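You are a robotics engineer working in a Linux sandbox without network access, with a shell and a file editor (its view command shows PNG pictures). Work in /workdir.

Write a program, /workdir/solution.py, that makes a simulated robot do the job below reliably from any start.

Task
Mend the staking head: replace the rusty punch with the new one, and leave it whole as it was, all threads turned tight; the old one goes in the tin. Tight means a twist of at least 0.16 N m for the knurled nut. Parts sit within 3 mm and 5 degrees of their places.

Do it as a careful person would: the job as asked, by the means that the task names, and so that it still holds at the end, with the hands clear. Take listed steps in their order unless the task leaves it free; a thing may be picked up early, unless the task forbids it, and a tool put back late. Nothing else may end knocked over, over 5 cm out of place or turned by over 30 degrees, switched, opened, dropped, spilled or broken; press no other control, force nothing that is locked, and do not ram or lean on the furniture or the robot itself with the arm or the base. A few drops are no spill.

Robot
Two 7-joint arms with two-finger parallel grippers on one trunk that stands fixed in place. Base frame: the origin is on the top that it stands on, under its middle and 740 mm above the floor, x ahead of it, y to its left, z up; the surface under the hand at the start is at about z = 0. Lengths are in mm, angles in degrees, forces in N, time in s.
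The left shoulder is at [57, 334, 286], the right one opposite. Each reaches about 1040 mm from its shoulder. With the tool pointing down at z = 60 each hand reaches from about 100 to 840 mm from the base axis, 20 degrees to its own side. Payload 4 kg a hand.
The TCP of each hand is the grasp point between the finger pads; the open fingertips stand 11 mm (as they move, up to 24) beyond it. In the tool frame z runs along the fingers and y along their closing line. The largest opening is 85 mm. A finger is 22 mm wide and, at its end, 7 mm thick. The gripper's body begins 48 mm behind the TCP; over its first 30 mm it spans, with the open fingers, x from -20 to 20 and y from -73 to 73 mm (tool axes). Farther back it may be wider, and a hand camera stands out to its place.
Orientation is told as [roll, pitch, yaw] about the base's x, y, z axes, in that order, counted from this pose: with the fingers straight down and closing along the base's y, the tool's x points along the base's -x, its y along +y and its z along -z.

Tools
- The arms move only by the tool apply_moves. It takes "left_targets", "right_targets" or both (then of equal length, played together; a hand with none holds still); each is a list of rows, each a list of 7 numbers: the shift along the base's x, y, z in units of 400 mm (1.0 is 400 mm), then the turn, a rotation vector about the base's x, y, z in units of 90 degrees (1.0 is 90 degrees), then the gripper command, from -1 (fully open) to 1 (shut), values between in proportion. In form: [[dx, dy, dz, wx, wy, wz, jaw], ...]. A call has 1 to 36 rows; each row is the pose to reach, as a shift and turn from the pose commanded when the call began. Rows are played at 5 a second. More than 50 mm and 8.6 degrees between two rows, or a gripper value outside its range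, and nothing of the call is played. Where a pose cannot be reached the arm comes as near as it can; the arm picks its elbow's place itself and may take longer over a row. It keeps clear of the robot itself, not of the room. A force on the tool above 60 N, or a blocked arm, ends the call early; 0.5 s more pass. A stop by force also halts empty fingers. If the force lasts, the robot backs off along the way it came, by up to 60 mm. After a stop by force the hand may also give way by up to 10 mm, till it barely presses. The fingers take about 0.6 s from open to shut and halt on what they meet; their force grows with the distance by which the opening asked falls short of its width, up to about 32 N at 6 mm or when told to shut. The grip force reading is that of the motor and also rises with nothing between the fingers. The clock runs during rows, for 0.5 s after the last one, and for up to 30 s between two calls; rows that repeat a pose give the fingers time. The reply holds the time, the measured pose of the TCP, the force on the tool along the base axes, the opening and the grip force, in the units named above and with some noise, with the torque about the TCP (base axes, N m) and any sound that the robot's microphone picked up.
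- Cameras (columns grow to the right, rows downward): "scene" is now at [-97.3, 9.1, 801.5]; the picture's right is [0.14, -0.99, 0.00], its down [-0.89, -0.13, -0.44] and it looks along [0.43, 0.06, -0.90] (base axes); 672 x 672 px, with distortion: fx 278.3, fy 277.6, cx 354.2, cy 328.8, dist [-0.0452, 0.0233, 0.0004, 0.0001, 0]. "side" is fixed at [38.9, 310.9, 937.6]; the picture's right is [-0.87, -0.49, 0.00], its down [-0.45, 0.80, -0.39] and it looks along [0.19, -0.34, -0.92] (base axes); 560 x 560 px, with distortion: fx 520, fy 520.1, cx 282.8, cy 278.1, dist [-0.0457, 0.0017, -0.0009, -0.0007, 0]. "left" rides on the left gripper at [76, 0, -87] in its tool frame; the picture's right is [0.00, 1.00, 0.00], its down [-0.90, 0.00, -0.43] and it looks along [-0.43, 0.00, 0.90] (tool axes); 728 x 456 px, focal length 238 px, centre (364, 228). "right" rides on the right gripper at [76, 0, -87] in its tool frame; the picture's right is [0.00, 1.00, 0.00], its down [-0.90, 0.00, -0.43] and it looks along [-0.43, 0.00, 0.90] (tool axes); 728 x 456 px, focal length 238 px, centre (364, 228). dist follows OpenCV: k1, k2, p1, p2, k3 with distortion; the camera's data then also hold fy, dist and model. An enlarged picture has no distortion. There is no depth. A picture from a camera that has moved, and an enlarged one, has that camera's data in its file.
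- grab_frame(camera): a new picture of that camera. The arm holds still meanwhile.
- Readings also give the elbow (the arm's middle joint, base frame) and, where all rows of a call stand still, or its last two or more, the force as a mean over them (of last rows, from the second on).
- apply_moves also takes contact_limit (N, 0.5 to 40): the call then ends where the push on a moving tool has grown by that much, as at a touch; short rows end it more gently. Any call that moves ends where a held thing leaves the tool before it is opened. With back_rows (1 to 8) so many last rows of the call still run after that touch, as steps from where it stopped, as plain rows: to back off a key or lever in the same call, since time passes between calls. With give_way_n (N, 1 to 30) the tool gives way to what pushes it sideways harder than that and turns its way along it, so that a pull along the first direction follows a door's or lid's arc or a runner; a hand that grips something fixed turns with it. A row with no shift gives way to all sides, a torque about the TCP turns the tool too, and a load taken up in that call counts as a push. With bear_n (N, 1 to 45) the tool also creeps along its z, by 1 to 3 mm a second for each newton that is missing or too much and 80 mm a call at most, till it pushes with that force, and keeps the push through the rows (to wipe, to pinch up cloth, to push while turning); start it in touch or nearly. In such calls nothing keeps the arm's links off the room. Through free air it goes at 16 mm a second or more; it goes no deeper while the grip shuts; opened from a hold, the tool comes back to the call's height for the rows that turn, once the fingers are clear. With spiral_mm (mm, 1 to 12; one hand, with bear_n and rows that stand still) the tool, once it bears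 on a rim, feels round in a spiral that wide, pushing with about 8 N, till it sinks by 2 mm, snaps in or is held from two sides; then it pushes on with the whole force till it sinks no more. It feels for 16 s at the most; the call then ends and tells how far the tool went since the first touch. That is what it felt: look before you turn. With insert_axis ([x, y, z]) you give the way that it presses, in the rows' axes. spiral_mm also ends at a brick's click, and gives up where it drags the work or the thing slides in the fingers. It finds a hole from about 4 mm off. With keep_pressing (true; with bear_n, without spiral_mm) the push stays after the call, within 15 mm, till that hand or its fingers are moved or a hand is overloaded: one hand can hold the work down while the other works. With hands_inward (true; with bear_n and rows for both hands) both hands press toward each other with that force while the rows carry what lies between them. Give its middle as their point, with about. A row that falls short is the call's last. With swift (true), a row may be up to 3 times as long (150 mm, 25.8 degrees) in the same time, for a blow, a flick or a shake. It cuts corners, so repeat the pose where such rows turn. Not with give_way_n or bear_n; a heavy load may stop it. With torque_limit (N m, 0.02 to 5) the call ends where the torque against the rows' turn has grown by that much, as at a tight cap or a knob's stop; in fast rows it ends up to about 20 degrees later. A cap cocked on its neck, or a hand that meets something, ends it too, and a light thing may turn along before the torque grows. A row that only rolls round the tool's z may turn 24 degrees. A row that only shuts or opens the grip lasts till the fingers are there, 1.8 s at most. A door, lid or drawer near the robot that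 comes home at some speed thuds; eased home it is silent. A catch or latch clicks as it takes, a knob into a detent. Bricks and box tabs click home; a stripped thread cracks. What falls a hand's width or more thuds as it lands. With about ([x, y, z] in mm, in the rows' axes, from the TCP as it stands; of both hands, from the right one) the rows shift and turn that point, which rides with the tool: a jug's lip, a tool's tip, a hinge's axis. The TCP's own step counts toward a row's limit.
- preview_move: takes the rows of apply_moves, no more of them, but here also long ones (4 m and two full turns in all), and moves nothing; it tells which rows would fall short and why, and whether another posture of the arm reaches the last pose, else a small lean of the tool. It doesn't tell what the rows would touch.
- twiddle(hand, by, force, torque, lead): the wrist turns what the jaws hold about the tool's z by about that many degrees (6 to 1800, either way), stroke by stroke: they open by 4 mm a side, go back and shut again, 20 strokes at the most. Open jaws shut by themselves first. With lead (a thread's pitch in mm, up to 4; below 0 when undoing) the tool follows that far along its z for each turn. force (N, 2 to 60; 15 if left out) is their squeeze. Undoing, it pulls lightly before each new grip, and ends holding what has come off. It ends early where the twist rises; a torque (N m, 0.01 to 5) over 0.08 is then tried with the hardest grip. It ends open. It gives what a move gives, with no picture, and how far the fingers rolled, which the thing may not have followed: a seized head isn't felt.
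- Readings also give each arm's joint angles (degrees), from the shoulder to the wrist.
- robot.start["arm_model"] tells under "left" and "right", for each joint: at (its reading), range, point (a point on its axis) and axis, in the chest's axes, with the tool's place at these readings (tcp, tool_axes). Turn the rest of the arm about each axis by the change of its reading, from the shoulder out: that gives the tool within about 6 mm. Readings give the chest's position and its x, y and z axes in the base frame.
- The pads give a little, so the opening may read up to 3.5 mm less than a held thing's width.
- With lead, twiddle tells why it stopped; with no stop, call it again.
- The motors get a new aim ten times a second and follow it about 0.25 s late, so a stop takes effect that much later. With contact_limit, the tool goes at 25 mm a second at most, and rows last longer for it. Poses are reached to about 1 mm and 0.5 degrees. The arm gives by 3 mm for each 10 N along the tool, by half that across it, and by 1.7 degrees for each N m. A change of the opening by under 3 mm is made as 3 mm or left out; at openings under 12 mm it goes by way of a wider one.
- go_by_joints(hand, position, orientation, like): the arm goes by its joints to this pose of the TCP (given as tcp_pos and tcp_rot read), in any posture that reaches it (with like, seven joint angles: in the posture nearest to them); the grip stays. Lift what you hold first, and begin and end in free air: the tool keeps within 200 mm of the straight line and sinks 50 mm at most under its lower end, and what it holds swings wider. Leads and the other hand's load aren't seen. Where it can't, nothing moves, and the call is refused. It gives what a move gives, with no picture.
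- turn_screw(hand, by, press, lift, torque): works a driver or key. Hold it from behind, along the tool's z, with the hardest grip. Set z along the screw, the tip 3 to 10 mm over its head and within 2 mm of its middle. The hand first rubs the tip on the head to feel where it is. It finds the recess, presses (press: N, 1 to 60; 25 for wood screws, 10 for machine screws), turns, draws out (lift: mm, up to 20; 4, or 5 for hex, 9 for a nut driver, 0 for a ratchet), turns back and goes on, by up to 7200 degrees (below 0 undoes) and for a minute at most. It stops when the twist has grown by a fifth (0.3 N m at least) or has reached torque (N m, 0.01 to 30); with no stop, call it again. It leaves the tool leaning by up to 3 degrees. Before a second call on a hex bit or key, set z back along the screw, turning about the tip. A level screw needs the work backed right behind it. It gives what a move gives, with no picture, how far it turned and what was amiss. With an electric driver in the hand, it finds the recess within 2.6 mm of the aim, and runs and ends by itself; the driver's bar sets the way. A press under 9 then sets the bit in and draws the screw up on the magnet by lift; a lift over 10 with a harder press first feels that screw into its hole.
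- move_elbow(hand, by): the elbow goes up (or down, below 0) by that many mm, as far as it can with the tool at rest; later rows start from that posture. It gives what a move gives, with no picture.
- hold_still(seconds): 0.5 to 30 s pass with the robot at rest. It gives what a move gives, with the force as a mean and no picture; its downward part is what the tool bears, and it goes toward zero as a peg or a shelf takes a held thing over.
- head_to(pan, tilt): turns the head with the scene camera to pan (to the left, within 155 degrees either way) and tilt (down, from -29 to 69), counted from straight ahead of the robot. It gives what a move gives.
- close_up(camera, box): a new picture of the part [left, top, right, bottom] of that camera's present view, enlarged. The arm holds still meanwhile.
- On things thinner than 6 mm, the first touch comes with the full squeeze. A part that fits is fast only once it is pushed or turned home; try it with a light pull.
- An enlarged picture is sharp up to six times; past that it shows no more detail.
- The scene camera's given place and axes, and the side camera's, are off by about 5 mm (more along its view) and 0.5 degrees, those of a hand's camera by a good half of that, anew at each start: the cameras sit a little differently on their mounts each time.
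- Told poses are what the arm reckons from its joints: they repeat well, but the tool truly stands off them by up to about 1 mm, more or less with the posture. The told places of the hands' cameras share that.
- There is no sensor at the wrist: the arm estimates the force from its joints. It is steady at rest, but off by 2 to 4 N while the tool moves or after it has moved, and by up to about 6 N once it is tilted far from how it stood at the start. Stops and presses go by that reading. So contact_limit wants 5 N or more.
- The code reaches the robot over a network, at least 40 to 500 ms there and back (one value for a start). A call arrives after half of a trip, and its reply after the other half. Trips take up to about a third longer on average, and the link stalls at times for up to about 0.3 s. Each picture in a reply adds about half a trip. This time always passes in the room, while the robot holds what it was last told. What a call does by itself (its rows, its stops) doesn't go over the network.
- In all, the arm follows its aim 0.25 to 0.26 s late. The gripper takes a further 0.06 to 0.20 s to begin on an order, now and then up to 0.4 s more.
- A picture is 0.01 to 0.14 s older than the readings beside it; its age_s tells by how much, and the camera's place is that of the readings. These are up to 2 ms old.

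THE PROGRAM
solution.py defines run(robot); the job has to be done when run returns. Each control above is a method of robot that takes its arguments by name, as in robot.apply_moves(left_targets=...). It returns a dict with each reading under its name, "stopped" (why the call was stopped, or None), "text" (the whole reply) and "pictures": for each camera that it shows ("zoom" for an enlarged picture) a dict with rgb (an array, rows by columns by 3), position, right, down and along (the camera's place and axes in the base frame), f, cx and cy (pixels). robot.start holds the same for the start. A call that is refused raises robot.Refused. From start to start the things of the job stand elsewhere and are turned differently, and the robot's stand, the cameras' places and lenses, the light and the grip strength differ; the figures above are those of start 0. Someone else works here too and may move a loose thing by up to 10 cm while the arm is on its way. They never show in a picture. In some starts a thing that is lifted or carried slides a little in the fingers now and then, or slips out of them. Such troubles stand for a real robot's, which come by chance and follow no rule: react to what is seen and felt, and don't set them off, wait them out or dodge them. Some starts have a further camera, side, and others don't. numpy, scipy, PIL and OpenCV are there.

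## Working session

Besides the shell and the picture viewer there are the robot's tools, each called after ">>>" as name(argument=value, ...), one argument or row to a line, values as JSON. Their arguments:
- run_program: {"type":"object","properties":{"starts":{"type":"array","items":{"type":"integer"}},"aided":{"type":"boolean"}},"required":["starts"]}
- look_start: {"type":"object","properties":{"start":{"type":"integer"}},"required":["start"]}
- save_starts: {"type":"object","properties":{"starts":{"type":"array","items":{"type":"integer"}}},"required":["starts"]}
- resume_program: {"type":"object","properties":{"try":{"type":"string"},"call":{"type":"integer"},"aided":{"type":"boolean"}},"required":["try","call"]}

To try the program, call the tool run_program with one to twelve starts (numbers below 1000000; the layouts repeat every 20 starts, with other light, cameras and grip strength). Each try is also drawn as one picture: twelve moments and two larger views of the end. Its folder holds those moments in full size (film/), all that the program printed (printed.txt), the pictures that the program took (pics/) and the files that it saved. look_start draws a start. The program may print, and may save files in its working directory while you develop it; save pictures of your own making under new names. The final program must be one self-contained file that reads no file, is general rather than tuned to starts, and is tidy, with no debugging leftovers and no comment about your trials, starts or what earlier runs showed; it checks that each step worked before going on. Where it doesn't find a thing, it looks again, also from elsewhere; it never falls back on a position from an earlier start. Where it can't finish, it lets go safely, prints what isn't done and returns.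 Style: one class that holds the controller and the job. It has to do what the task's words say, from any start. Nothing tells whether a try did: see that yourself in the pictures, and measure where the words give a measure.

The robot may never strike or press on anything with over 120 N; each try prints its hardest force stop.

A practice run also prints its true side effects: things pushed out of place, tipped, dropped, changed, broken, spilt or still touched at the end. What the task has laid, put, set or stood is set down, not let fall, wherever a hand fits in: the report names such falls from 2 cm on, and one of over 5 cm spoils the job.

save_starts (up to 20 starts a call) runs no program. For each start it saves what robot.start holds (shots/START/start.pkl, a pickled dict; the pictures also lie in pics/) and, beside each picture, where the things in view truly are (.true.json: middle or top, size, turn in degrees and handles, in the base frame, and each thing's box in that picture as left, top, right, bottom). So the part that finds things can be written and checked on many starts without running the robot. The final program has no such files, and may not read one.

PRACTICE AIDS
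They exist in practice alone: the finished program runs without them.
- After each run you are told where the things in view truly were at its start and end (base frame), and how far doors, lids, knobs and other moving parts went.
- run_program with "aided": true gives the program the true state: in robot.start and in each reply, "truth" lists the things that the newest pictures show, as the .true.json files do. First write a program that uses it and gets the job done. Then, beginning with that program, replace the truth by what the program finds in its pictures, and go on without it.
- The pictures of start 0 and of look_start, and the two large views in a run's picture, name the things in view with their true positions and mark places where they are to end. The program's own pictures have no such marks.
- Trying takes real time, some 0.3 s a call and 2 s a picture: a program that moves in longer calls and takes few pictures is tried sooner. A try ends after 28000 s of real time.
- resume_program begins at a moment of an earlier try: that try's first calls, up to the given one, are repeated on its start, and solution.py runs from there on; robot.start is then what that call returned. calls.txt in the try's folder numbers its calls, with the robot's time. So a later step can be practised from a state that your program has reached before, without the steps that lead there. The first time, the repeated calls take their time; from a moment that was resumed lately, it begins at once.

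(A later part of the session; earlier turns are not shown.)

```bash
    def gap(self, points, prisms):
        """The least distance of points from the prisms and from the leaflet."""
        gaps = [np.maximum(self.on_map(self.leaflet, points[:, :2]), points[:, 2] - 275).min()]
        for prism in prisms:
            flat = self.distance(prism, points[:, :2])
            gaps.append(np.maximum(np.abs(flat + 2) - 2 if prism.hollow else flat, points[:, 2] - prism.top).min())
        return min(gaps)

    def clearance(self, stance, part, opening, on_head=False):
        floor = self.lowest(stance)
        prisms = [prism for prism in self.obstacles(part, on_head or part in self.stack) if prism.top > floor + 0.3]
        return self.gap(stance[:3] + self.hand_points(opening) @ self.frame(stance).T, prisms)

    def strain(self, hand, stance):
        """How far the wrist is outside the comfortable range from its shoulder."""
        span = np.linalg.norm(stance[:3] - WRIST * self.frame(stance)[:, 2] - self.shoulders[hand])
        return max(300 - span, span - 600, 0) + 200 * (span < 250 or span > 715)

    def easy_yaw(self, hand, at):
        """The yaw that leaves the last joint in the middle of its range."""
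        away = np.array(at[:2]) - self.shoulders[hand][:2]
        return np.degrees(np.arctan2(away[1], away[0])) + 180

    def rate(self, hand, stance, part=None, opening=30, on_head=False):
        """The cost of a stance: lower is roomier, straighter and easier to reach."""
        gap = self.clearance(stance, part, opening, on_head)
        if gap < 1:
            return np.inf
        twist = abs(self.wrap(stance[3] - self.easy_yaw(hand, stance)))
        return (2 * max(30 - gap, 0) + 10 * max(6 - gap, 0) + max(0.7 * stance[4], -1.6 * stance[4])
                + 0.1 * twist + max(twist - 130, 0) + 0.6 * self.strain(hand, stance))

    def spots(self):
        """Free places on the bench, near the head and in reach, each with its cost."""
        xy = MAP[::5, ::5].reshape(-1, 2)
        room = np.min([self.on_map(self.free, xy)] + [self.distance(prism, xy) for prism in self.obstacles()], 0)
        span = np.linalg.norm(xy - self.shoulders[self.hand][:2], axis=1)
        cost = (2 * (65 - room).clip(0) + 0.1 * np.linalg.norm(xy - self.head[:2], axis=1)
                + 0.5 * np.maximum(300 - span, span - 600).clip(0) + 0.5 * (120 - xy[:, 0]).clip(0))
        cost[room < 28] = np.inf
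        spots = []
        while len(spots) < 6 and np.isfinite(cost.min()):
            spots.append((cost.min(), xy[cost.argmin()]))
            cost[np.linalg.norm(xy - spots[-1][1], axis=1) < 40] = np.inf
        return spots

    # ------------------------------------------------------------------ motion

    def call(self, name, **arguments):
        try:
            reply = getattr(self.robot, name)(**arguments)
        except self.robot.Refused as refusal:
            raise RuntimeError(f'{name} was refused: {refusal}') from refusal
        if 'left_tcp_pos' in reply:
            self.readings = reply
        if self.held and ('left the tool' in (reply['stopped'] or '')
                          or self.width() < 2 * PARTS[self.held.part].radius - 4):
            part, self.held = self.held.part, None
            self.call('hold_still', seconds=2)
            raise RuntimeError(f'the {part} left the fingers')
        return reply

    def width(self):
        return self.readings[f'{self.hand}_grip_width']

    def stance(self):
        _, pitch, yaw = self.readings[f'{self.hand}_tcp_rot']
        return np.array([*self.readings[f'{self.hand}_tcp_pos'], yaw, pitch], float)

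    def tool(self):
        turn = Rotation.from_euler('xyz', self.readings[f'{self.hand}_tcp_rot'], degrees=True)
        return self.stance()[:3], turn.as_matrix() @ TOOL_DOWN

    def between(self, goals, step, turn):
        """Stances from the present one through the goals, each yaw reached by the shorter way."""
        path = [self.stance()]
        for goal in goals:
            change = goal - path[-1]
            change[3] = self.wrap(change[3])
            count = int(max(np.linalg.norm(change[:3]) / step, np.linalg.norm(change[3:]) / turn)) + 1
            path += list(path[-1] + np.outer(np.arange(1, count + 1) / count, change))
        return path[1:]

    def rows(self, path):
        origin, axes = self.tool()
        jaw = 1 - 2 * self.openings[self.hand] / WIDE_OPEN
        return {f'{self.hand}_targets': [
            np.r_[(stance[:3] - origin) / 400,
                  Rotation.from_matrix(self.frame(stance) @ axes.T).as_rotvec(degrees=True) / 90, jaw].tolist()
            for stance in path]}

    def move(self, goals, step=40, **options):
        """Go through the goals; tell whether a touch ended the move."""
        self.parked.discard(self.hand)
        path = self.between(goals, step, 7.5)
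        while path:
            count = 36 if np.ptp([stance[3] for stance in path[:36]]) < 160 else 22
            rows, path = path[:count], path[count:]
            stopped = self.call('apply_moves', **self.rows(rows), **options)['stopped']
            if options and (stopped or 'bear_n' in options):
                return True
            if stopped or np.linalg.norm(self.stance()[:3] - rows[-1][:3]) > 12:
                raise RuntimeError(f'the {self.hand} arm stopped short ({stopped or "out of reach"})')
        return False

    def lower(self, goal, force, slack=1.5):
        """Go straight down till a touch; tell whether it got to within the slack of the goal."""
        for _ in range(3):
            start = self.stance()[2]
            self.move([np.r_[goal[:2], start, goal[3:]], goal], step=2 if self.held else 4, contact_limit=force)
            if self.stance()[2] < goal[2] + slack:
                return True
            if self.stance()[2] > start - 1.5 or force > 10:
                break
        return False

    def fingers(self, opening):
        self.openings[self.hand] = opening
        self.call('apply_moves', **{f'{self.hand}_targets': [[0] * 6 + [1 - 2 * opening / WIDE_OPEN]] * 2})

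    def clear_height(self, stance):
        return stance[2] + CLEAR_HEIGHT - self.lowest(stance)

    def rise(self):
        if not self.held and self.openings[self.hand] == 0:
            self.fingers(min(max(self.width() + 18, 32), WIDE_OPEN))
        now = self.stance()
        if now[2] < self.clear_height(now):
            self.move([np.r_[now[:2], self.clear_height(now), now[3:]]], step=20)

    def route(self, goal, onward=()):
        """A way to a stance above everything on the bench that the arm can follow, or None."""
        now = self.stance()
        height = max(self.clear_height(now), self.clear_height(goal))
        side = 1 if self.hand == 'right' else -1
        drift = self.wrap(self.easy_yaw(self.hand, goal) - self.easy_yaw(self.hand, now))
        roll = self.readings[f'{self.hand}_joint angles'][6] - side * drift
        turn = self.wrap(goal[3] - now[3])
        turn = min((turn - 360, turn, turn + 360), key=lambda option: abs(roll + side * option))
        first = np.r_[now[:2], max(now[2], height), now[3:]]
        last = np.r_[goal[:2], max(goal[2], height), now[3] + turn, goal[4]]
        for bend in (0, 120):
            goals = [first + (last - first) * share + [bend * (0 < share < 1), 0, 0, 0, 0]
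                     for share in (0, 1 / 3, 2 / 3, 1)] + [goal]
            text = self.call('preview_move', **self.rows(self.between(goals + list(onward), 300, 60)))['text']
            if 'every row is in reach' in text:
                return goals
            if 'no clear posture' in text:
                break
        return None

    def go_best(self, options, lift, back=0, opening=None, required=True):
        """Go over the cheapest stance that the arm reaches; return where the hand hovers."""
        for cost, stance in sorted(options, key=lambda option: option[0])[:30]:
            if not np.isfinite(cost):
                break
            hover = self.raised(stance, lift)
            hover[:2] += back * np.array([np.cos(np.radians(stance[3])), np.sin(np.radians(stance[3]))])
            goals = self.route(hover, [self.raised(stance, lift), stance])
            if goals:
                self.move(goals[:-1])
                if opening is not None:
                    self.openings[self.hand] = opening
                self.move(goals[-1:], step=25)
                return hover
        if required:
            raise RuntimeError('no clear way leads there')
        return None

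    def go_with_best_hand(self, options, lift, opening):
        price = {hand: min(cost for cost, _ in options[hand]) + 25 * (hand != self.hand) for hand in options}
        for hand in sorted(price, key=price.get):
            if np.isfinite(price[hand]):
                self.use(hand)
                hover = self.go_best(options[hand], lift, opening=opening, required=False)
                if hover is not None:
                    return hover
        raise RuntimeError('neither hand gets there')

    def use(self, hand):
        if hand != self.hand:
            self.park()
            self.hand = hand
        if hand not in self.mounts:
            self.calibrate()

    def park(self):
        if self.hand in self.parked:
            return
        self.rise()
        at = np.array([380, np.sign(self.shoulders[self.hand][1]) * 470, 380])
        goals = self.route(np.r_[at, self.easy_yaw(self.hand, at), 0])
        if goals:
            self.move(goals)
        else:
            now = self.stance()
            self.move([self.raised(now, max(340 - now[2], 0))])
            self.call('go_by_joints', hand=self.hand, position=at.tolist(),
                      orientation=[0, 0, float(self.wrap(self.easy_yaw(self.hand, at)))])
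        self.parked.add(self.hand)

    def park_both(self):
        working = self.hand
        try:
            for self.hand in sorted(self.shoulders, key=lambda hand: -abs(self.readings[f'{hand}_tcp_pos'][1])):
                self.park()
        finally:
            self.hand = working

    # ------------------------------------------------------------------ pictures

    def picture(self, camera, box=None):
        """A picture with its camera; a hand camera's place is corrected by its calibration."""
        if box is None:
            data = self.call('grab_frame', camera=camera)['pictures'][camera]
        else:
            data = self.call('close_up', camera=camera, box=[float(edge) for edge in box])['pictures']['zoom']
        view = Record(rgb=np.ascontiguousarray(data['rgb']), f=data['f'], centre=np.array([data['cx'], data['cy']]) - 0.5,
                      eye=np.array(data['position'], float), tool=None, near=None, width=self.width(),
                      axes=np.array([data['right'], data['down'], data['along']], float))
        if camera in self.mounts:
            axes = Rotation.from_matrix(view.axes.T @ CAMERA_AXES).as_matrix()
            view.tool = (view.eye - axes @ CAMERA_AT, axes)
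            view.eye, view.axes = view.tool[0] + axes @ self.mounts[camera][0], self.mounts[camera][1] @ axes.T
        return view

    def close_view(self, point, size):
        """An enlarged picture from the hand that shows so many mm round a point."""
        origin, axes = self.tool()
        at, looks = self.mounts[self.hand]
        local = looks @ ((point - origin) @ axes - at)
        lens = self.robot.start['pictures'][self.hand]
        frame = np.array(lens['rgb'].shape[1::-1], float)
        half = np.clip(size * lens['f'] * np.linalg.norm(local) / local[2] ** 2, 42, frame[1] / 2) * frame / frame[1]
        middle = np.clip(local[:2] / local[2] * lens['f'] + [lens['cx'], lens['cy']], half, frame - half)
        return self.picture(self.hand, [*(middle - half), *(middle + half)])

    def scene_view(self):
        self.park_both()
        lens = self.robot.start['pictures']['scene']
        half = 0.55 * lens['f']
        view = self.picture('scene', [lens['cx'] - half, lens['cy'] - half, lens['cx'] + half, lens['cy'] + half])
        if self.head_in_scene is not None:
            view.eye[:2] += self.head[:2] - self.head_in_scene
        return view

    @staticmethod
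    def project(view, points):
        local = (points - view.eye) @ view.axes.T
        return local[..., :2] / local[..., 2:].clip(1) * view.f + view.centre

    def flatten(self, view, image, height):
        """An image of a view laid on the map, as if all in it were at one height."""
        pixels = self.project(view, np.dstack([MAP, np.full(MAP.shape[:2], height)])).astype(np.float32)
        return cv2.remap(image, pixels[..., 0], pixels[..., 1], cv2.INTER_LINEAR)

    @staticmethod
    def coloured(view, colour):
        hsv = cv2.cvtColor(cv2.blur(view.rgb, (3, 3)), cv2.COLOR_RGB2HSV).astype(np.float32)
        low, high = COLOURS['bench']
        bench = (hsv[..., 0] > low[0]) & (hsv[..., 0] < high[0]) & (hsv[..., 1] > low[1])
        hsv[..., 2] /= np.median(hsv[..., 2][bench]) if bench.mean() > 0.03 else 100
        return np.float32(cv2.inRange(hsv, *COLOURS[colour]) > 0)

    @staticmethod
    def ring_mean(layer, inner, outer):
        span = np.arange(-int(outer / CELL), int(outer / CELL) + 1) * CELL
        radius = np.hypot(*np.meshgrid(span, span))
        kernel = np.float32((radius >= inner) & (radius <= outer))
        return cv2.filter2D(np.float32(layer), -1, kernel / kernel.sum())

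    # ------------------------------------------------------------------ the layout of the bench

    def find_layout(self):
        """Look from the head, and from other angles as long as something is missing."""
        self.park_both()
        for pan, tilt in ((0, 69), (35, 66), (-35, 66), (0, 52)):
            self.call('head_to', pan=pan, tilt=tilt)
            view = self.scene_view()
            if self.head is None:
                self.find_head(view)
            if self.head is not None:
                self.tin = self.tin or self.find_tin(view)
                self.block = self.block or self.find_block(view)
                if self.tin and self.block:
                    break
        else:
            raise RuntimeError('not all of them are in view')
        self.first_view, self.head_in_scene = view, self.head[:2].copy()
        self.places[NEW] = (np.r_[self.block.at, BLOCK_FLOOR], LEVEL)
        self.map_bench(view)

    def find_head(self, view):
        """The yellow cap that stands over a dark plate with bench round it."""
        yellow = self.coloured(view, 'yellow')
        cap = self.flatten(view, yellow, 72) * self.flatten(view, yellow, 148)
        plate = self.flatten(view, self.coloured(view, 'slate'), PLATE_TOP)
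        bench = self.flatten(view, self.coloured(view, 'bench'), 0)
        score = self.ring_mean(cap, 0, 21) * self.ring_mean(plate, 42, 56) * self.ring_mean(bench, 92, 104)
        if score.max() > 0.15:
            at = MAP[np.unravel_index(score.argmax(), score.shape)]
            at = MAP[(cap > 0.5) & (np.linalg.norm(MAP - at, axis=2) < 35)].mean(0)
            offsets = (MAP - at) @ [1, 1j]
            corners = (np.abs(offsets) > 62) & (np.abs(offsets) < 84)
            self.head_yaw = np.degrees(np.angle((plate * np.exp(4j * np.angle(offsets)))[corners].sum())) / 4 + 45
            self.head = np.r_[at, 0.0]

    def rectangles(self, view, colour, top, closing):
        """The footprints of upright things of one colour: (middle, sides with the longer first, yaw)."""
        mask = self.coloured(view, colour)
        layer = np.uint8(self.flatten(view, mask, 0) * self.flatten(view, mask, top) > 0.5)
        layer = cv2.morphologyEx(layer, cv2.MORPH_OPEN, np.ones((2, 2), np.uint8))
        count, labels = cv2.connectedComponents(cv2.dilate(layer, np.ones((closing, closing), np.uint8)))
        for label in range(1, count):
            points = MAP[(labels == label) & (layer > 0)]
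            if len(points) > 300:
                middle, sides, yaw = cv2.minAreaRect(np.float32(points))
                yield np.array(middle), np.sort(sides)[::-1], yaw + 90 * (sides[0] < sides[1])

    def find_tin(self, view):
        for middle, sides, yaw in self.rectangles(view, 'orange', TIN_TOP, 15):
            if np.abs(sides - [130, 100]).max() < 22:
                return self.prism(middle, TIN_TOP, (55, 40), 10, yaw, hollow=True)
        return None

    def find_block(self, view):
        """A white block of the right size with bench round it."""
        bench = self.ring_mean(self.flatten(view, self.coloured(view, 'bench'), 0), 54, 64)
        found = [(np.abs(sides - [70, 60]).max() + 30 * (1 - self.on_map(bench, middle)), middle, yaw)
                 for middle, sides, yaw in self.rectangles(view, 'white', BLOCK_TOP, 3)]
        misfit, middle, yaw = min(found, key=lambda entry: entry[0], default=(np.inf, None, None))
        return self.prism(middle, BLOCK_TOP, (35, 30), yaw=yaw) if misfit < 30 else None

    def find_tin_from_hand(self):
        for lift in (0, 110, 100):
            if lift:
                self.move([self.raised(self.stance(), lift)])
            tin = self.find_tin(self.picture(self.hand))
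            if tin:
                self.tin = tin
                return
        raise RuntimeError('the tin is not seen from the hand')

    def map_bench(self, view):
        """Distances from all that is not bare bench, and from the leaflet: a big white sheet that shows the cap."""
        bench = np.uint8(self.ring_mean(self.flatten(view, self.coloured(view, 'bench'), 0), 0, 4) > 0.5)
        self.free = cv2.distanceTransform(bench, cv2.DIST_L2, 3) * CELL
        yellow = self.flatten(view, self.coloured(view, 'yellow'), 0)
        white = np.uint8(self.flatten(view, self.coloured(view, 'white'), 0) > 0.5)
        white[np.linalg.norm(MAP - self.head[:2], axis=2) < 90] = 0
        outside = np.ones_like(white)
        for contour in cv2.findContours(cv2.morphologyEx(white, cv2.MORPH_CLOSE, np.ones((3, 3), np.uint8)),
                                        cv2.RETR_EXTERNAL, cv2.CHAIN_APPROX_SIMPLE)[0]:
            sheet = cv2.fillPoly(np.zeros_like(white), [contour], 1) > 0
            if sheet.sum() * CELL ** 2 > 15000 and yellow[sheet].sum() * CELL ** 2 > 400:
                outside[sheet] = 0
        self.leaflet = cv2.distanceTransform(outside, cv2.DIST_L2, 3).clip(0, 500) * CELL

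    # ------------------------------------------------------------------ finding a part again

    def search(self, part):
        """Look on the head, then over the whole bench, then from the hand behind and round the head."""
        if self.belongs_on_top(part):
            self.look_from_above(self.head + UP * 120, on_head=True)
            pose = self.see_on_head(part, 16)
            if pose is not None:
                self.stack.append(part)
                return pose
        view = self.scene_view()
        self.tin, self.block = self.find_tin(view) or self.tin, self.find_block(view) or self.block
        self.map_bench(view)
        for point in ([np.r_[self.block.at, BLOCK_TOP]] if part == NEW else []) + self.sightings(part, view, 4):
            if self.look_from_above(point):
                pose = self.identify(part, point)
                if pose is not None:
                    return pose
        for radius in (60, 200):
            for angle in np.radians([0, 90, -90, 180]):
                if self.look_from_above(self.head + [radius * np.cos(angle), radius * np.sin(angle), PLATE_TOP]):
                    for point in self.sightings(part, self.picture(self.hand), 4):
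                        pose = self.identify(part, point)
                        if pose is not None:
                            return pose
        raise RuntimeError(f'the {part} is not found')

    def belongs_on_top(self, part):
        return len(self.stack) == {OLD: 0, NEW: 0, COLLAR: 1, NUT: 2, CAP: 3}[part]

    def look_from_above(self, point, on_head=False):
        """Bring a hand camera to where it sees a point; tell whether that worked."""
        options = {hand: [] for hand in self.shoulders}
        for yaw in range(0, 360, 30):
            for pitch in (0, 25):
                stance = np.array([*point[:2], 0, yaw, pitch], float)
                stance[2] = self.clear_height(stance) + 15
                sight = np.linspace(stance[:3] + self.frame(stance) @ CAMERA_AT, point, 30)
                prisms = [prism for prism in self.obstacles(on_head=on_head) if prism.top > point[2] + 5]
                hidden = 3 * max(20 - self.gap(sight, prisms), 0)
                for hand, entries in options.items():
                    entries.append((self.rate(hand, stance, opening=70) + hidden, stance))
        try:
            self.go_with_best_hand(options, 0, 70)
        except RuntimeError:
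            return False
        return True

    def sightings(self, part, view, count):
        """The likeliest places of a part in a view: spots of its size that stand out and were not there at first."""
        spec = PARTS[part]
        height = spec.radius
        flat = self.flatten(view, view.rgb, height)
        usual = cv2.medianBlur(flat, 2 * int(spec.radius * 1.3 + 6) + 1)
        odd = self.unlike(flat, usual) * (0.3 + self.flatten(view, self.coloured(view, spec.colour), height))
        known = np.zeros(view.rgb.shape[:2], np.uint8)
        if view.tool is None:
            odd *= self.unlike(flat, self.flatten(view, self.first_view.rgb, height))
        else:
            known[int(0.64 * len(known)):] = 1
        solids = [self.prism_of(other, pose) for other, pose in self.places.items()
                  if pose is not None and other not in self.stack]
        spans = [(prism.at, 0, prism.top, prism.radius + prism.half.max()) for prism in solids]
        for at, low, high, radius in spans + [(self.head[:2], 75, 150, 23)]:
            ring = at + (radius + 3) * np.array([(np.cos(a), np.sin(a)) for a in np.radians(range(0, 360, 30))])
            outline = self.project(view, np.array([(*xy, z) for xy in ring for z in (low, high)]))
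            cv2.fillConvexPoly(known, cv2.convexHull(np.int32(outline.clip(-5000, 5000))), 1)
        odd *= self.flatten(view, 1 - np.float32(known), height) * (self.leaflet > 0)
        size = 0.7 * spec.radius / CELL
        score = cv2.GaussianBlur(odd, (0, 0), size) - cv2.GaussianBlur(odd, (0, 0), 4 * size)
        points = []
        while len(points) < count and score.max() > 0.02:
            at = MAP[np.unravel_index(score.argmax(), score.shape)]
            score[np.linalg.norm(MAP - at, axis=2) < 15 + spec.radius] = 0
            ray = (np.r_[at, height] - view.eye) / (height - view.eye[2])
            tops = [prism.top for prism in self.platforms()
                    if self.distance(prism, (view.eye + ray * (prism.top + height - view.eye[2]))[:2]) < 0]
            ground = max(tops, default=0)
            points.append(np.r_[(view.eye + ray * (ground + height - view.eye[2]))[:2], ground])
        return points

    @staticmethod
    def unlike(image, other):
        """From 0 to 1, how much two images differ beyond their exposure."""
        ratio = np.log((np.float32(image) + 20) / (np.float32(other) + 20))
        ratio -= np.median(ratio[image.max(2) > 0], 0)
        return np.clip((np.abs(ratio).max(2) - 0.1) / 0.25, 0, 1)

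    def identify(self, part, point):
        """The pose of a part near a point, whether it stands, stands on its head or lies; or None."""
        spec = PARTS[part]
        reach = 14 + spec.length / 4
        view = self.close_view(point + UP * spec.radius, reach + spec.length * 0.6)
        around = point[:2] + np.array([(0, 0), (12, 0), (-12, 0), (0, 12), (0, -12)])
        grounds = {max([0] + [prism.top for prism in self.platforms() if self.distance(prism, xy) < 0]) for xy in around}
        fits = []
        for ground in grounds:
            base = np.r_[point[:2], ground]
            kinds = [[(base, LEVEL)], [(base + UP * spec.radius - axis * spec.length / 2, self.axes_along(axis))
                                      for axis in ([np.cos(a), np.sin(a), 0] @ LEVEL for a in np.radians(range(0, 360, 10)))]]
            if part in (CAP, NUT):
                kinds.append([(base + UP * spec.length, self.axes_along(-UP))])
            if part == NEW and ground == BLOCK_TOP:
                kinds.append([(np.r_[point[:2], BLOCK_FLOOR], LEVEL)])
            fits += [self.fit_loose(view, part, poses, reach) for poses in kinds]
        pose, quality = max(fits, key=lambda fit: fit[1])
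        return pose if quality > FIT_OK else None

    # ------------------------------------------------------------------ measuring parts

    def see_loose(self, part, pose, reach):
        """The exact pose of a part that should be within reach of a given one, or None."""
        view = self.close_view(self.middle(part, pose), reach + PARTS[part].length * 0.45 + PARTS[part].radius)
        pose, quality = self.fit_loose(view, part, [pose], reach)
        return pose if quality > FIT_OK else None

    def fit_loose(self, view, part, poses, reach):
        spec, axis = PARTS[part], poses[0][1][:, 2]
        standing = abs(axis[2]) > 0.7
        turns = 0.01 * LEVEL[:2] if standing else np.array([0.15 * UP, 0.06 * np.cross(UP, axis)])
        sunk = part == NEW and standing and self.distance(self.block, poses[0][0][:2]) < 5
        model = Record(solids=[(spec.shape, 0)], others=[], floor=BLOCK_TOP if sunk else -np.inf)
        pose, quality = self.fit(view, model, poses, LEVEL[:2], reach, self.freedom(np.diag([3, 3, 1]), turns))
        if spec.shape == 'collar' and pose[1][2, 2] < -0.7:
            pose = (pose[0] + pose[1][:, 2] * spec.length, LEVEL)
        return pose, quality * self.colour_fits(view, part, pose)

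    def colour_fits(self, view, part, pose):
        """Whether a fitted part has its colour: this tells brass from screw heads and rust from steel."""
        spec = PARTS[part]
        if part == NUT:
            return True
        mask = np.zeros(view.rgb.shape[:2], np.uint8)
        ring = [(spec.radius * np.cos(a), spec.radius * np.sin(a), z)
                for a in np.radians(range(0, 360, 30)) for z in (0, min(spec.length, 5 * spec.radius))]
        outline = self.project(view, pose[0] + np.array(ring) @ pose[1].T)
        cv2.fillConvexPoly(mask, cv2.convexHull(np.int32(outline.clip(-5000, 5000))), 1)
        share = (self.coloured(view, 'orange' if part == NEW else spec.colour) * mask).sum() / max(mask.sum(), 1)
        return share < 0.6 if part == NEW else share > 0.15

    def view_of_head(self, reach=8):
        top = self.stack_top()
        return self.close_view(self.head + UP * (top + BODY_TOP) / 2, reach + 22 + 0.3 * (top - BODY_TOP))

    def find_axis(self, view, reach, covered_by=None):
        """Place the head by the holder and the parts that sit on it; tell whether that worked."""
        solids = [('holder', 0)] + [(PARTS[part].shape, PARTS[part].seat) for part in self.stack if part != covered_by]
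        others = [(PARTS[covered_by].shape, (self.head + UP * PARTS[covered_by].seat, LEVEL))] if covered_by else []
        if self.held:
            others.append((PARTS[self.held.part].shape, self.held_pose(self.stance())))
        model = Record(solids=solids, others=others, floor=-np.inf)
        pose, quality = self.fit(view, model, [(self.head * [1, 1, 0], LEVEL)], LEVEL[:2], reach,
                                 self.freedom(np.diag([3, 3, 1]), np.zeros((0, 3))))
        if quality > FIT_OK - 0.1:
            self.head = pose[0]
        return quality > FIT_OK - 0.1

    def see_on_head(self, part, reach=6):
        """The pose of a part on top of the head, or None if it is not there."""
        spec = PARTS[part]
        view = self.view_of_head(reach) if part in self.stack else self.close_view(self.head + UP * 112, 62)
        centred = part != CAP and self.find_axis(view, min(reach, 8), covered_by=part)
        below = [('holder', (self.head, LEVEL))]
        below += [(PARTS[other].shape, (self.head + UP * PARTS[other].seat, LEVEL)) for other in self.stack if other != part]
        model = Record(solids=[(spec.shape, 0)], others=below, floor=-np.inf)
        poses = [(self.head + UP * (spec.seat + rise), LEVEL) for rise in np.arange(0, 13, 1.5 if centred else 4)]
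        play = 0.4 if centred else 3
        pose, quality = self.fit(view, model, poses, LEVEL[:2], 0.5 if centred else reach,
                                 self.freedom(np.diag([play, play, 3]), 0.005 * LEVEL[:2]))
        if quality < FIT_OK or not self.colour_fits(view, part, pose):
            return None
        if not centred:
            self.head[:2] = pose[0][:2]
        return pose

    def check_hold(self):
        """See how the part sits in the fingers; tell whether it has slid."""
        part, spec = self.held.part, PARTS[self.held.part]
        view = self.close_view(self.middle(part, self.held_pose(self.stance())), 12 + spec.length * 0.4 + spec.radius)
        origin, axes = view.tool
        x, y, z = axes.T
        model = Record(solids=[(spec.shape, 0)], others=[], floor=-np.inf)
        expected = (origin + axes @ self.held.pose[0], axes @ self.held.pose[1])
        kept, kept_quality = self.fit(view, model, [expected], [x, z], 0.3, self.freedom([0.3 * x, 0.2 * y, 0.3 * z], [0.004 * y]))
        pivot = origin + z * (self.tip(view.width) - 6)
        turned = [(pivot + turn @ (expected[0] - pivot), turn @ expected[1])
                  for turn in Rotation.from_rotvec(np.outer(np.arange(-30, 31, 5), y), degrees=True).as_matrix()]
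        slid, slid_quality = self.fit(view, model, turned, [x, z], 12, self.freedom([2 * x, 0.2 * y, 2 * z], [0.05 * y]))
        has_slid = slid_quality > max(kept_quality + 0.1, FIT_OK - 0.1)
        pose = slid if has_slid else kept
        self.held.pose = ((pose[0] - origin) @ axes, self.axes_along(pose[1][:, 2] @ axes * [1, 0, 1]))
        return has_slid

    # ------------------------------------------------------------------ calibrating a hand camera

    def calibrate(self):
        """Find the camera's true place on the hand from how it sees the finger pads against the bench."""
        at = np.r_[max(self.head[0], 220), self.head[1] / 2, 235]
        options = []
        for yaw in range(0, 360, 30):
            behind = at[:2] + np.outer([130, 180, 230], [np.cos(np.radians(yaw)), np.sin(np.radians(yaw))])
            stance = np.r_[at, yaw, 0]
            options.append((self.rate(self.hand, stance) - self.on_map(self.free, behind).clip(0, 70).mean(), stance))
        for _ in range(3):
            yaw = self.go_best(options, 0)[3]
            views = []
            for opening, box in ((85, (189, 230, 539, 449)), (40, (252, 225, 476, 365)), (14, (252, 225, 476, 365))):
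                self.fingers(opening)
                views.append(self.picture(self.hand, box))
            mount, quality = self.fit_mount(views)
            if quality > FIT_OK:
                self.mounts[self.hand] = mount
                return
            options = [option for option in options if abs(self.wrap(option[1][3] - yaw)) > 45]
        raise RuntimeError(f'the {self.hand} camera does not see its fingers')

    def fit_mount(self, views):
        def edges(view, pose):
            points, tangents = self.pad_edges(view.width)
            return pose[0] + (points - CAMERA_AT) @ pose[1].T, tangents @ pose[1].T

        for view in views:
            view.eye, view.axes = CAMERA_AT, CAMERA_AXES
            self.find_edges(view)
        pose = (CAMERA_AT, LEVEL)
        for reach, count in ((12.5, 21), (1.5, 7)):
            shifts = self.grid(LEVEL, reach, count)
            score = sum(self.agreement(view, *edges(view, pose), shifts, max(2, reach / count * view.f / 100)) for view in views)
            pose = (pose[0] + shifts[score.argmax()], LEVEL)
        pose = self.refine(views, edges, pose, self.freedom(3 * LEVEL, 0.006 * LEVEL))
        quality = np.mean([self.agreement(view, *edges(view, pose)) for view in views])
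        return (CAMERA_AT + (CAMERA_AT - pose[0]) @ pose[1], CAMERA_AXES @ pose[1]), quality

    def pad_edges(self, width):
        """Points and tangents of the edges of the pads that their camera sees, in the tool frame."""
        end = self.tip(width) + 0.002 * width
        root, half, corner, y = end - PAD.length, PAD.half, PAD.corner, width / 2 + 0.075
        sight = CAMERA_AT[[0, 2]] - (half - corner, end - corner)
        grazing = np.arctan2(sight[1], sight[0]) + np.arccos(corner / np.linalg.norm(sight))
        x, z = half - corner + corner * np.cos(grazing), end - corner + corner * np.sin(grazing)
        lines = [((half, y + PAD.rubber, root + 1), (half, y + PAD.rubber, end - corner), 24),
                 ((half, y + PAD.thick, root + 1), (half, y + PAD.thick, end - corner), 24),
                 ((-half, y, root + 1), (-half, y, end - corner), 24),
                 ((half, y + PAD.rubber + 0.7, root), (half, y + PAD.thick - 0.7, root), 8),
                 ((x, y + 0.7, z), (x, y + PAD.thick - 0.7, z), 12),
                 ((corner - half, y, end), (half - corner, y, end), 8)]
        arc = np.radians(np.linspace(10, 80, 8))
        points = np.vstack([np.linspace(a, b, count) for a, b, count in lines] + [
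            np.c_[corner - half - corner * np.cos(arc), np.full(8, y), end - corner + corner * np.sin(arc)]])
        tangents = np.vstack([np.tile(np.subtract(b, a), (count, 1)) for a, b, count in lines] + [
            np.c_[np.sin(arc), np.zeros(8), np.cos(arc)]])
        return np.vstack([points, points * [1, -1, 1]]), np.vstack([tangents, tangents * [1, -1, 1]])

    # ------------------------------------------------------------------ fitting edges

    def fit(self, view, model, poses, directions, reach, freedom):
        """Search the poses, shifted along two directions, for the best fit of a model; return it and its quality."""
        def edges(_, pose):
            return self.model_edges(view, model, pose)

        self.find_edges(view)
        scale = view.f / np.linalg.norm(poses[0][0] + model.solids[-1][1] * UP - view.eye)
        step = max(reach / 14, 2 / scale)
        shifts = self.grid(directions, reach, 2 * int(reach / step) + 1)
        starts = []
        for pose in poses:
            points, tangents = edges(view, pose)
            if len(points) >= 20:
                score = self.agreement(view, points, tangents, shifts, max(1.5, 0.6 * step * scale))
                starts.append((score.max(), (pose[0] + shifts[score.argmax()], pose[1])))
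        fits = [(poses[0], 0.0)]
        shifts = self.grid(directions, min(2 * step, reach), 13)
        for _, pose in sorted(starts, key=lambda start: -start[0])[:3]:
            pose = (pose[0] + shifts[self.agreement(view, *edges(view, pose), shifts).argmax()], pose[1])
            pose = self.refine([view], edges, pose, freedom)
            fits.append((pose, self.agreement(view, *edges(view, pose))[0]))
        return max(fits, key=lambda fit: fit[1])

    @staticmethod
    def freedom(shifts, turns):
        """Motions of one standard deviation as rows of (shift in mm, turn in radians)."""
        return np.vstack([np.c_[shifts, np.zeros((len(shifts), 3))], np.c_[np.zeros((len(turns), 3)), turns]])

    @staticmethod
    def grid(directions, reach, count):
        steps = np.linspace(-reach, reach, count) if count > 1 else [0]
        return np.stack(np.meshgrid(*[steps] * len(directions)), -1).reshape(-1, len(directions)) @ np.array(directions)

    @staticmethod
    def find_edges(view):
        """Add gradients to a view, and for each direction the distance to the nearest edge that runs so."""
        if view.near is not None:
            return
        image = cv2.GaussianBlur(np.sqrt(np.float32(view.rgb) + 6), (0, 0), 1.2)
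        view.gx, view.gy = gx, gy = cv2.Sobel(image, cv2.CV_32F, 1, 0) / 8, cv2.Sobel(image, cv2.CV_32F, 0, 1) / 8
        view.noise = max(float(np.median(np.hypot(gx, gy).max(2))), 0.012)
        scaled = [np.int16(np.clip(gradient * 100 / view.noise, -2e4, 2e4)) for gradient in (gx, gy)]
        edge = cv2.Canny(*scaled, 250, 450, L2gradient=True) > 0
        heading = np.arctan2(2 * (gx * gy).sum(2), (gx ** 2 - gy ** 2).sum(2)) / (2 * np.pi) * EDGE_BINS
        view.near = np.stack([cv2.distanceTransform(
            np.uint8(~edge | (np.abs((heading - index + EDGE_BINS / 2) % EDGE_BINS - EDGE_BINS / 2) > 1.1)),
            cv2.DIST_L2, 3) for index in range(EDGE_BINS)])

    def normals(self, view, points, tangents):
        along = self.project(view, points + 0.01 * tangents) - self.project(view, points)
        return along[:, ::-1] * [-1, 1] / (np.linalg.norm(along, axis=1, keepdims=True) + 1e-12)

    def agreement(self, view, points, tangents, shifts=np.zeros((1, 3)), tolerance=1.5):
        """For each shift, the share of the model's edge points that lie on an edge of the picture."""
        normals = self.normals(view, points, tangents)
        bins = np.round(np.arctan2(normals[:, 1], normals[:, 0]) / np.pi * EDGE_BINS).astype(int) % EDGE_BINS
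        pixels = np.round(self.project(view, points + shifts[:, None])).astype(int)
        inner = pixels.clip(0, np.array(view.rgb.shape[1::-1]) - 1)
        near = view.near[bins, inner[..., 1], inner[..., 0]]
        return ((pixels == inner).all(2) * np.exp(-0.5 * (near / tolerance) ** 2)).sum(1) / max(len(points), 30)

    def refine(self, views, edges, pose, freedom):
        """Move a pose within its freedom till the model's edges lie on the picture's (Gauss-Newton)."""
        moved = np.zeros(len(freedom))
        for reach in (6, 4, 3, 2, 2, 2):
            matrix, pull = np.eye(len(freedom)), -moved
            for view in views:
                points, tangents = edges(view, pose)
                if len(points) < 5:
                    continue
                normals = self.normals(view, points, tangents)
                offsets, weights = self.edge_offsets(view, points, normals, reach)
                local = (points - view.eye) @ view.axes.T
                slopes = np.c_[normals, -(normals * local[:, :2]).sum(1) / local[:, 2]] * view.f / local[:, 2:] @ view.axes
                jacobian = np.c_[slopes, np.cross(points - pose[0], slopes)] @ freedom.T
                weighted = jacobian.T * weights / (1 + (2 * offsets / reach) ** 2) / 4
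                matrix, pull = matrix + weighted @ jacobian, pull + weighted @ offsets
            step = np.linalg.solve(matrix, pull)
            moved = moved + step
            motion = step @ freedom
            pose = (pose[0] + motion[:3], Rotation.from_rotvec(motion[3:]).as_matrix() @ pose[1])
        return pose

    def edge_offsets(self, view, points, normals, reach):
        """For each point, the pixels along its normal to the best edge, and the weight of that edge."""
        steps = np.arange(-reach - 1, reach + 1.01, 0.5)
        at = np.float32(self.project(view, points)[:, None] + steps[:, None] * normals[:, None])
        gx, gy = (cv2.remap(gradient, at[..., 0], at[..., 1], cv2.INTER_CUBIC) for gradient in (view.gx, view.gy))
        across = np.linalg.norm(gx * normals[:, None, :1] + gy * normals[:, None, 1:], axis=2)
        along = np.linalg.norm(gy * normals[:, None, :1] - gx * normals[:, None, 1:], axis=2)[:, 1:-1]
        before, peak, after = across[:, :-2], across[:, 1:-1], across[:, 2:]
        merit = ((peak >= before) & (peak > after) & (peak > 2 * along)) * peak ** 2 / (peak ** 2 + (6 * view.noise) ** 2)
        merit = merit * np.exp(-0.5 * (steps[1:-1] / reach) ** 2)
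        best = np.arange(len(points)), merit.argmax(1)
        curve = np.minimum(before[best] - 2 * peak[best] + after[best], -1e-9)
        return steps[1:-1][best[1]] + 0.25 * (before[best] - after[best]) / curve * (merit[best] > 0), merit[best]

    def model_edges(self, view, model, pose):
        """Points and tangents of the rings and silhouettes of a model that a view shows."""
        solids = [(shape, (pose[0] + height * pose[1][:, 2], pose[1])) for shape, height in model.solids]
        points, tangents = [], []
        for shape, (origin, axes) in solids:
            local, along = self.outline(SHAPES[shape], (view.eye - origin) @ axes)
            points.append(origin + local @ axes.T)
            tangents.append(along @ axes.T)
        points, tangents = np.vstack(points), np.vstack(tangents)
        shown = ~self.hidden(view, points, solids + model.others) & (points[:, 2] > model.floor)
        return points[shown], tangents[shown]

    @staticmethod
    def outline(shape, eye):
        points, tangents = [], []
        for height, radius, shows in np.vstack([shape.outer, shape.bore]):
            if shows:
                angles = np.linspace(0, 2 * np.pi, int(np.clip(9 * radius, 12, 72)), endpoint=False)
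                points.append(np.c_[radius * np.cos(angles), radius * np.sin(angles), np.full(len(angles), height)])
                tangents.append(np.c_[-np.sin(angles), np.cos(angles), np.zeros(len(angles))])
        for (z0, r0, _), (z1, r1, _) in zip(shape.outer, shape.outer[1:]):
            cosine = (r0 + (r1 - r0) * (eye[2] - z0) / (z1 - z0)) / np.hypot(*eye[:2]) if z1 - z0 >= 2 else 1
            if abs(cosine) < 1:
                count = int(np.clip((z1 - z0) / 0.7, 2, 30))
                for angle in np.arctan2(eye[1], eye[0]) + np.array([-1, 1]) * np.arccos(cosine):
                    low, high = (np.array([r * np.cos(angle), r * np.sin(angle), z]) for z, r in ((z0, r0), (z1, r1)))
                    points.append(low + np.outer((np.arange(count) + 0.5) / count, high - low))
                    tangents.append(np.tile(high - low, (count, 1)))
        return np.vstack(points), np.vstack(tangents)

    def hidden(self, view, points, solids):
        """Which points are out of the picture, behind a solid or behind the fingers."""
        pixels = self.project(view, points)
        hidden = ((pixels < 3) | (pixels > np.array(view.rgb.shape[1::-1]) - 4)).any(1)
        toward = (view.eye - points) / np.linalg.norm(view.eye - points, axis=1, keepdims=True)
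        samples = points[:, None] + (0.3 * 1.13 ** np.arange(50))[:, None] * toward[:, None]
        for name, (origin, axes) in solids:
            local, shape, skin = (samples - origin) @ axes, SHAPES[name], 0.12
            height, radius = local[..., 2], np.hypot(local[..., 0], local[..., 1])
            outer = np.minimum(*(np.interp(height + shift, *shape.outer.T[:2], left=0, right=0) for shift in (-skin, skin)))
            bore = np.interp(height, *shape.bore.T[:2], left=-1, right=-1)
            hidden |= ((radius < outer - skin) & (radius > bore + skin)).any(1)
        eye, local = (view.eye - view.tool[0]) @ view.tool[1], (points - view.tool[0]) @ view.tool[1]
        z, y = self.tip(view.width), view.width / 2
        for box in (((-11, y + 0.3, z - 38), (11, y + 7, z)), ((-7, y + 6, z - 38), (7, y + 13, z - 7)),
                    ((-19, y + 1, -70), (19, 70, z - 44)), ((-32, -40, -120), (32, 40, -62))):
            for side in ([1, 1, 1], [1, -1, 1]):
                crossings = (np.array(box)[:, None] - local * side) / ((eye - local) * side + 1e-9)
                hidden |= crossings.min(0).max(1).clip(0) < crossings.max(0).min(1)
        return hidden


def run(robot):
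    Mender(robot).run()
E
cat > harness.py <<'E'


# ---- development harness
import time, pickle, traceback, os
class Dev(Mender):
    verbose = True
    def __init__(self, robot):
        super().__init__(robot); self.n = 0; self.logf = open('dev.log', 'w'); self.truth = {}; self.views = []; self.k = 0
    def log(self, *a):
        print(self.n, 't%.0f' % self.readings['clock'], self.hand[0], *a, file=self.logf, flush=True)
    def call(self, name, **kw):
        self.n += 1
        try:
            r = super().call(name, **kw)
        except RuntimeError as e:
            self.log(name, 'RAISED', e); raise
        for t in r.get('truth', []):
            if 'centre' in t: self.truth[t['name']] = t
        opts = {k: v for k, v in kw.items() if 'targets' not in k and k not in ('box', 'hand')}
        extra = [l for l in r['text'].split('\n') if l.startswith('heard') or 'reach' in l or 'short' in l or 'rolled' in l]
        if name == 'preview_move':
            if 'every row' not in r['text']: self.log('preview', r['text'][22:200])
        elif name not in ('close_up', 'grab_frame'):
            self.log(name, np.round(self.stance(), 1).tolist(), 'w', self.width(), 'F', self.readings[self.hand + '_contact_force'], 'J7', self.readings[self.hand + '_joint angles'][6], opts or '', (r['stopped'] or '')[:70], extra or '')
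        return r
    def picture(self, camera, box=None):
        v = super().picture(camera, box); self.k += 1; v.k = self.k
        d = dict(vars(v)); d['rgb'] = cv2.imencode('.jpg', v.rgb, [1, 97])[1]; d['truth'] = dict(self.truth); self.views.append(d)
        return v
    def fit(self, view, model, poses, directions, reach, freedom):
        t = time.process_time(); pose, q = super().fit(view, model, poses, directions, reach, freedom)
        self.log('  fit v%d' % view.k, [s for s, _ in model.solids], 'n', len(poses), 'reach', reach, 'at', np.round(pose[0], 1).tolist(), 'axis', np.round(pose[1][:, 2], 2).tolist(), 'moved', np.round(pose[0] - poses[len(poses) // 2 if len(poses) == 13 else 0][0], 1).tolist(), 'q %.2f' % q, '%.1fs' % (time.process_time() - t))
        self.views[view.k - 1].setdefault('fits', []).append(dict(model=vars(model), pose=pose, q=q, poses=poses, directions=directions, reach=reach, freedom=freedom, uv=self.project(view, self.model_edges(view, model, pose)[0])))
        return pose, q
    def fit_mount(self, views):
        m, q = super().fit_mount(views); self.log('mount', np.round(m[0] - CAMERA_AT, 1), 'q %.2f' % q); return m, q
    def check_hold(self):
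        s = super().check_hold(); self.log('hold', self.held.part, np.round(self.held.pose[0], 1), 'pitch %.1f' % self.resting_pitch(self.held.pose)[0], 'SLID' if s else '', self.truth.get(self.held.part, {}).get('centre', ''))
        if s: print('slid', self.held.part, self.n)
        return s
    def attempt(self, title, step, arguments):
        self.log('=====', title); return super().attempt(title, step, arguments)
    def find_layout(self):
        super().find_layout(); self.log('layout', np.round(self.head), round(self.head_yaw), np.round(self.tin.at), np.round(self.block.at))
    def sightings(self, part, view, count):
        p = super().sightings(part, view, count); self.log('sightings v%d' % view.k, part, np.round(p).tolist(), self.truth.get(part, '')); return p
    def search(self, part):
        print('search', part, self.n); self.log('SEARCH', part); p = super().search(part); self.log('found', np.round(p[0], 1), np.round(p[1][:, 2], 2), self.truth.get(part, '')); return p
DEV = Dev
def run(robot):
    d = DEV(robot)
    try:
        d.run()
    except Exception:
        print(traceback.format_exc()[-900:])
    finally:
        pickle.dump(d.views, open('views.pkl', 'wb'))
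E
cat > t9.py <<'E'
# offline test of layout finding
from core import *; from ds import *
import json
class R: pass
def mk(d): return Record(rgb=np.ascontiguousarray(d['rgb']),f=d['f'],centre=np.array([d['cx'],d['cy']])-.5,eye=np.array(d['position'],float),tool=None,near=None,axes=np.array([d['right'],d['down'],d['along']],float))
ims=[]
for run in ['007_start1','007_start2','007_start4']:
    S=load(run); s=[s for s in S if s['tag']=='scenez'][0]; r=R(); r.start=pickle.load(open('../shots/1/start.pkl','rb'))
    m=Mender(r); v=mk(s['pic']); m.find_head(v); m.tin=m.find_tin(v); m.block=m.find_block(v); m.map_bench(v)
    T=s['truth']; print(m.head,m.head_yaw,T['staking head']['centre'],T['staking head']['yaw']%90,m.tin.at,T['tin']['centre'],m.block.at,T['new punch']['centre'])
    im=m.flatten(v,v.rgb,0); im[m.leaflet==0]//=2; im[(m.free>40)&(m.free<44)]=255
    for p in m.obstacles(): im[np.abs(m.distance(p,MAP))<1]=(255,0,255)
    m.hand='left'
    for c,sp in m.spots(): im[np.linalg.norm(MAP-sp,axis=2)<5]=(255,0,0)
    ims.append(np.ascontiguousarray(im[::-1,::-1]))
mont(ims,3)
E
python3 t9.py
```

```text
Traceback (most recent call last):
  File "/workdir/dev/t9.py", line 10, in <module>
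    T=s['truth']; print(m.head,m.head_yaw,T['staking head']['centre'],T['staking head']['yaw']%90,m.tin.at,T['tin']['centre'],m.block.at,T['new punch']['centre'])
                                                                                                           ~^^^^^^^
KeyError: 'tin'
```

View /tmp/m.png

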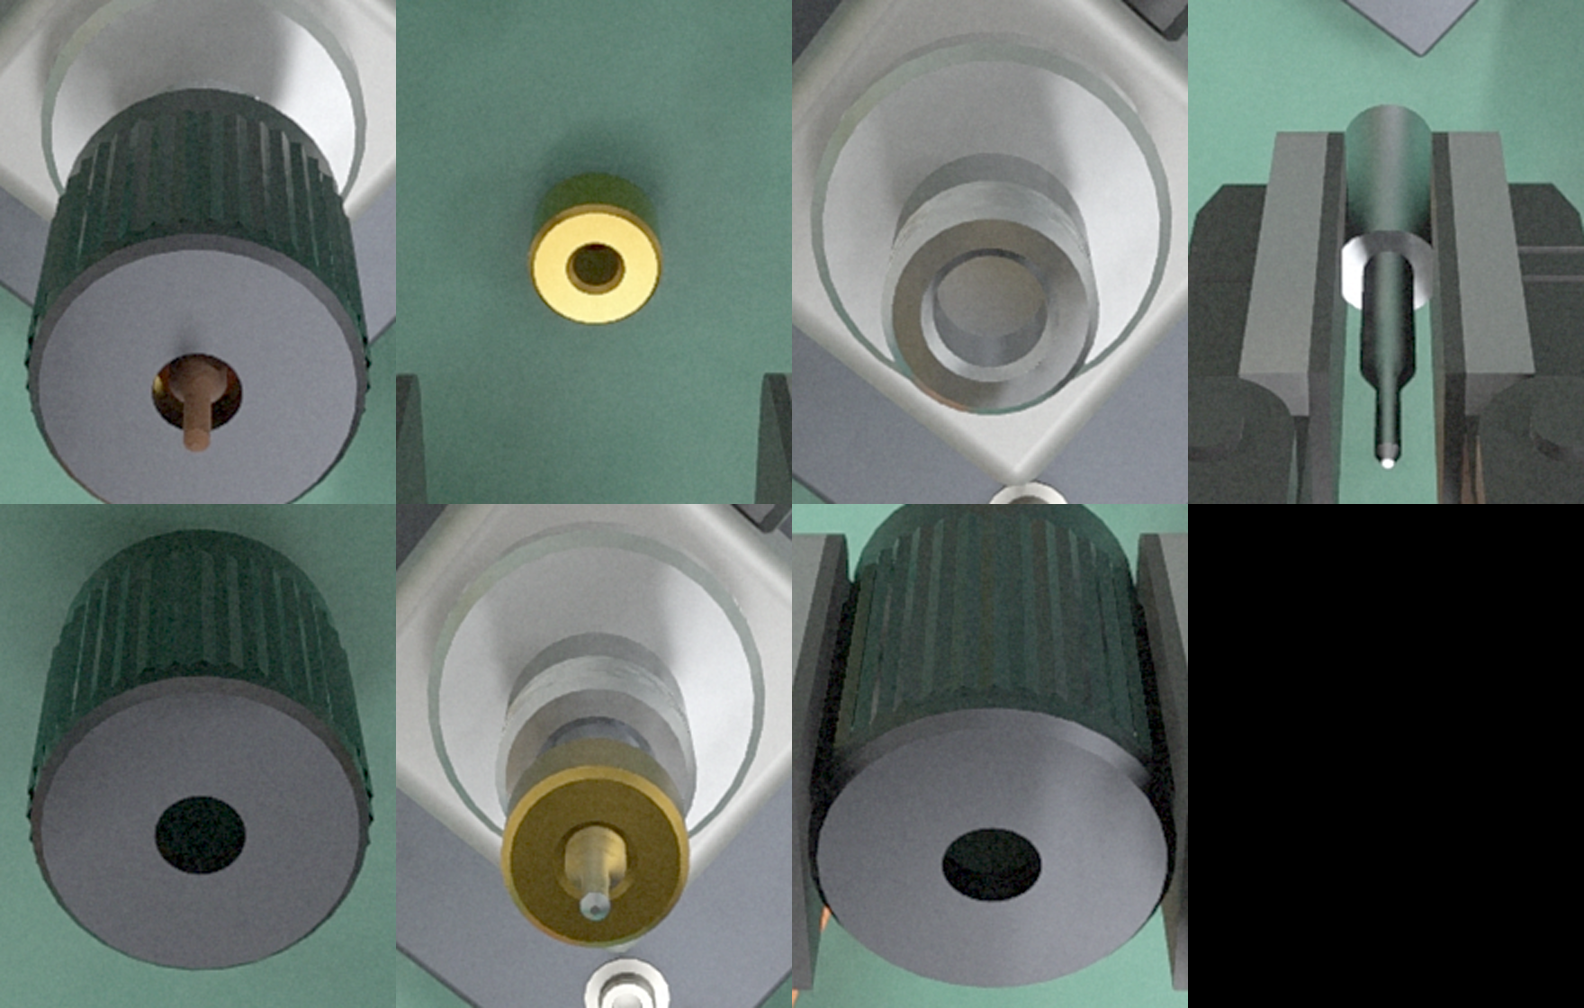

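```bash
cd /workdir/dev; sed -i "s/T\['tin'\]\['centre'\]/T.get('tin',{}).get('centre')/" t9.py; python3 t9.py
```

```text
[212.20537897  15.64303178   0.        ] 46.956723543318724 [227.0, 15.0, 52.0] 47.0 [218.9942627  239.77935791] None [ 185.13514709 -158.81082153] [205.0, -161.0, 30.0]
[208.25822785  72.88101266   0.        ] 7.4025585387122135 [213.0, 82.0, 52.0] 7.0 [ 103.62162781 -115.2702713 ] None [ 92.38076019 221.49890137] [84.0, 229.0, 30.0]
[ 141.56542056 -122.68224299    0.        ] 60.17700088203986 [136.0, -117.0, 52.0] 59.0 [202.37838745 123.2702713 ] None [ 204.41786194 -277.60241699] [200.0, -270.0, 30.0]
```

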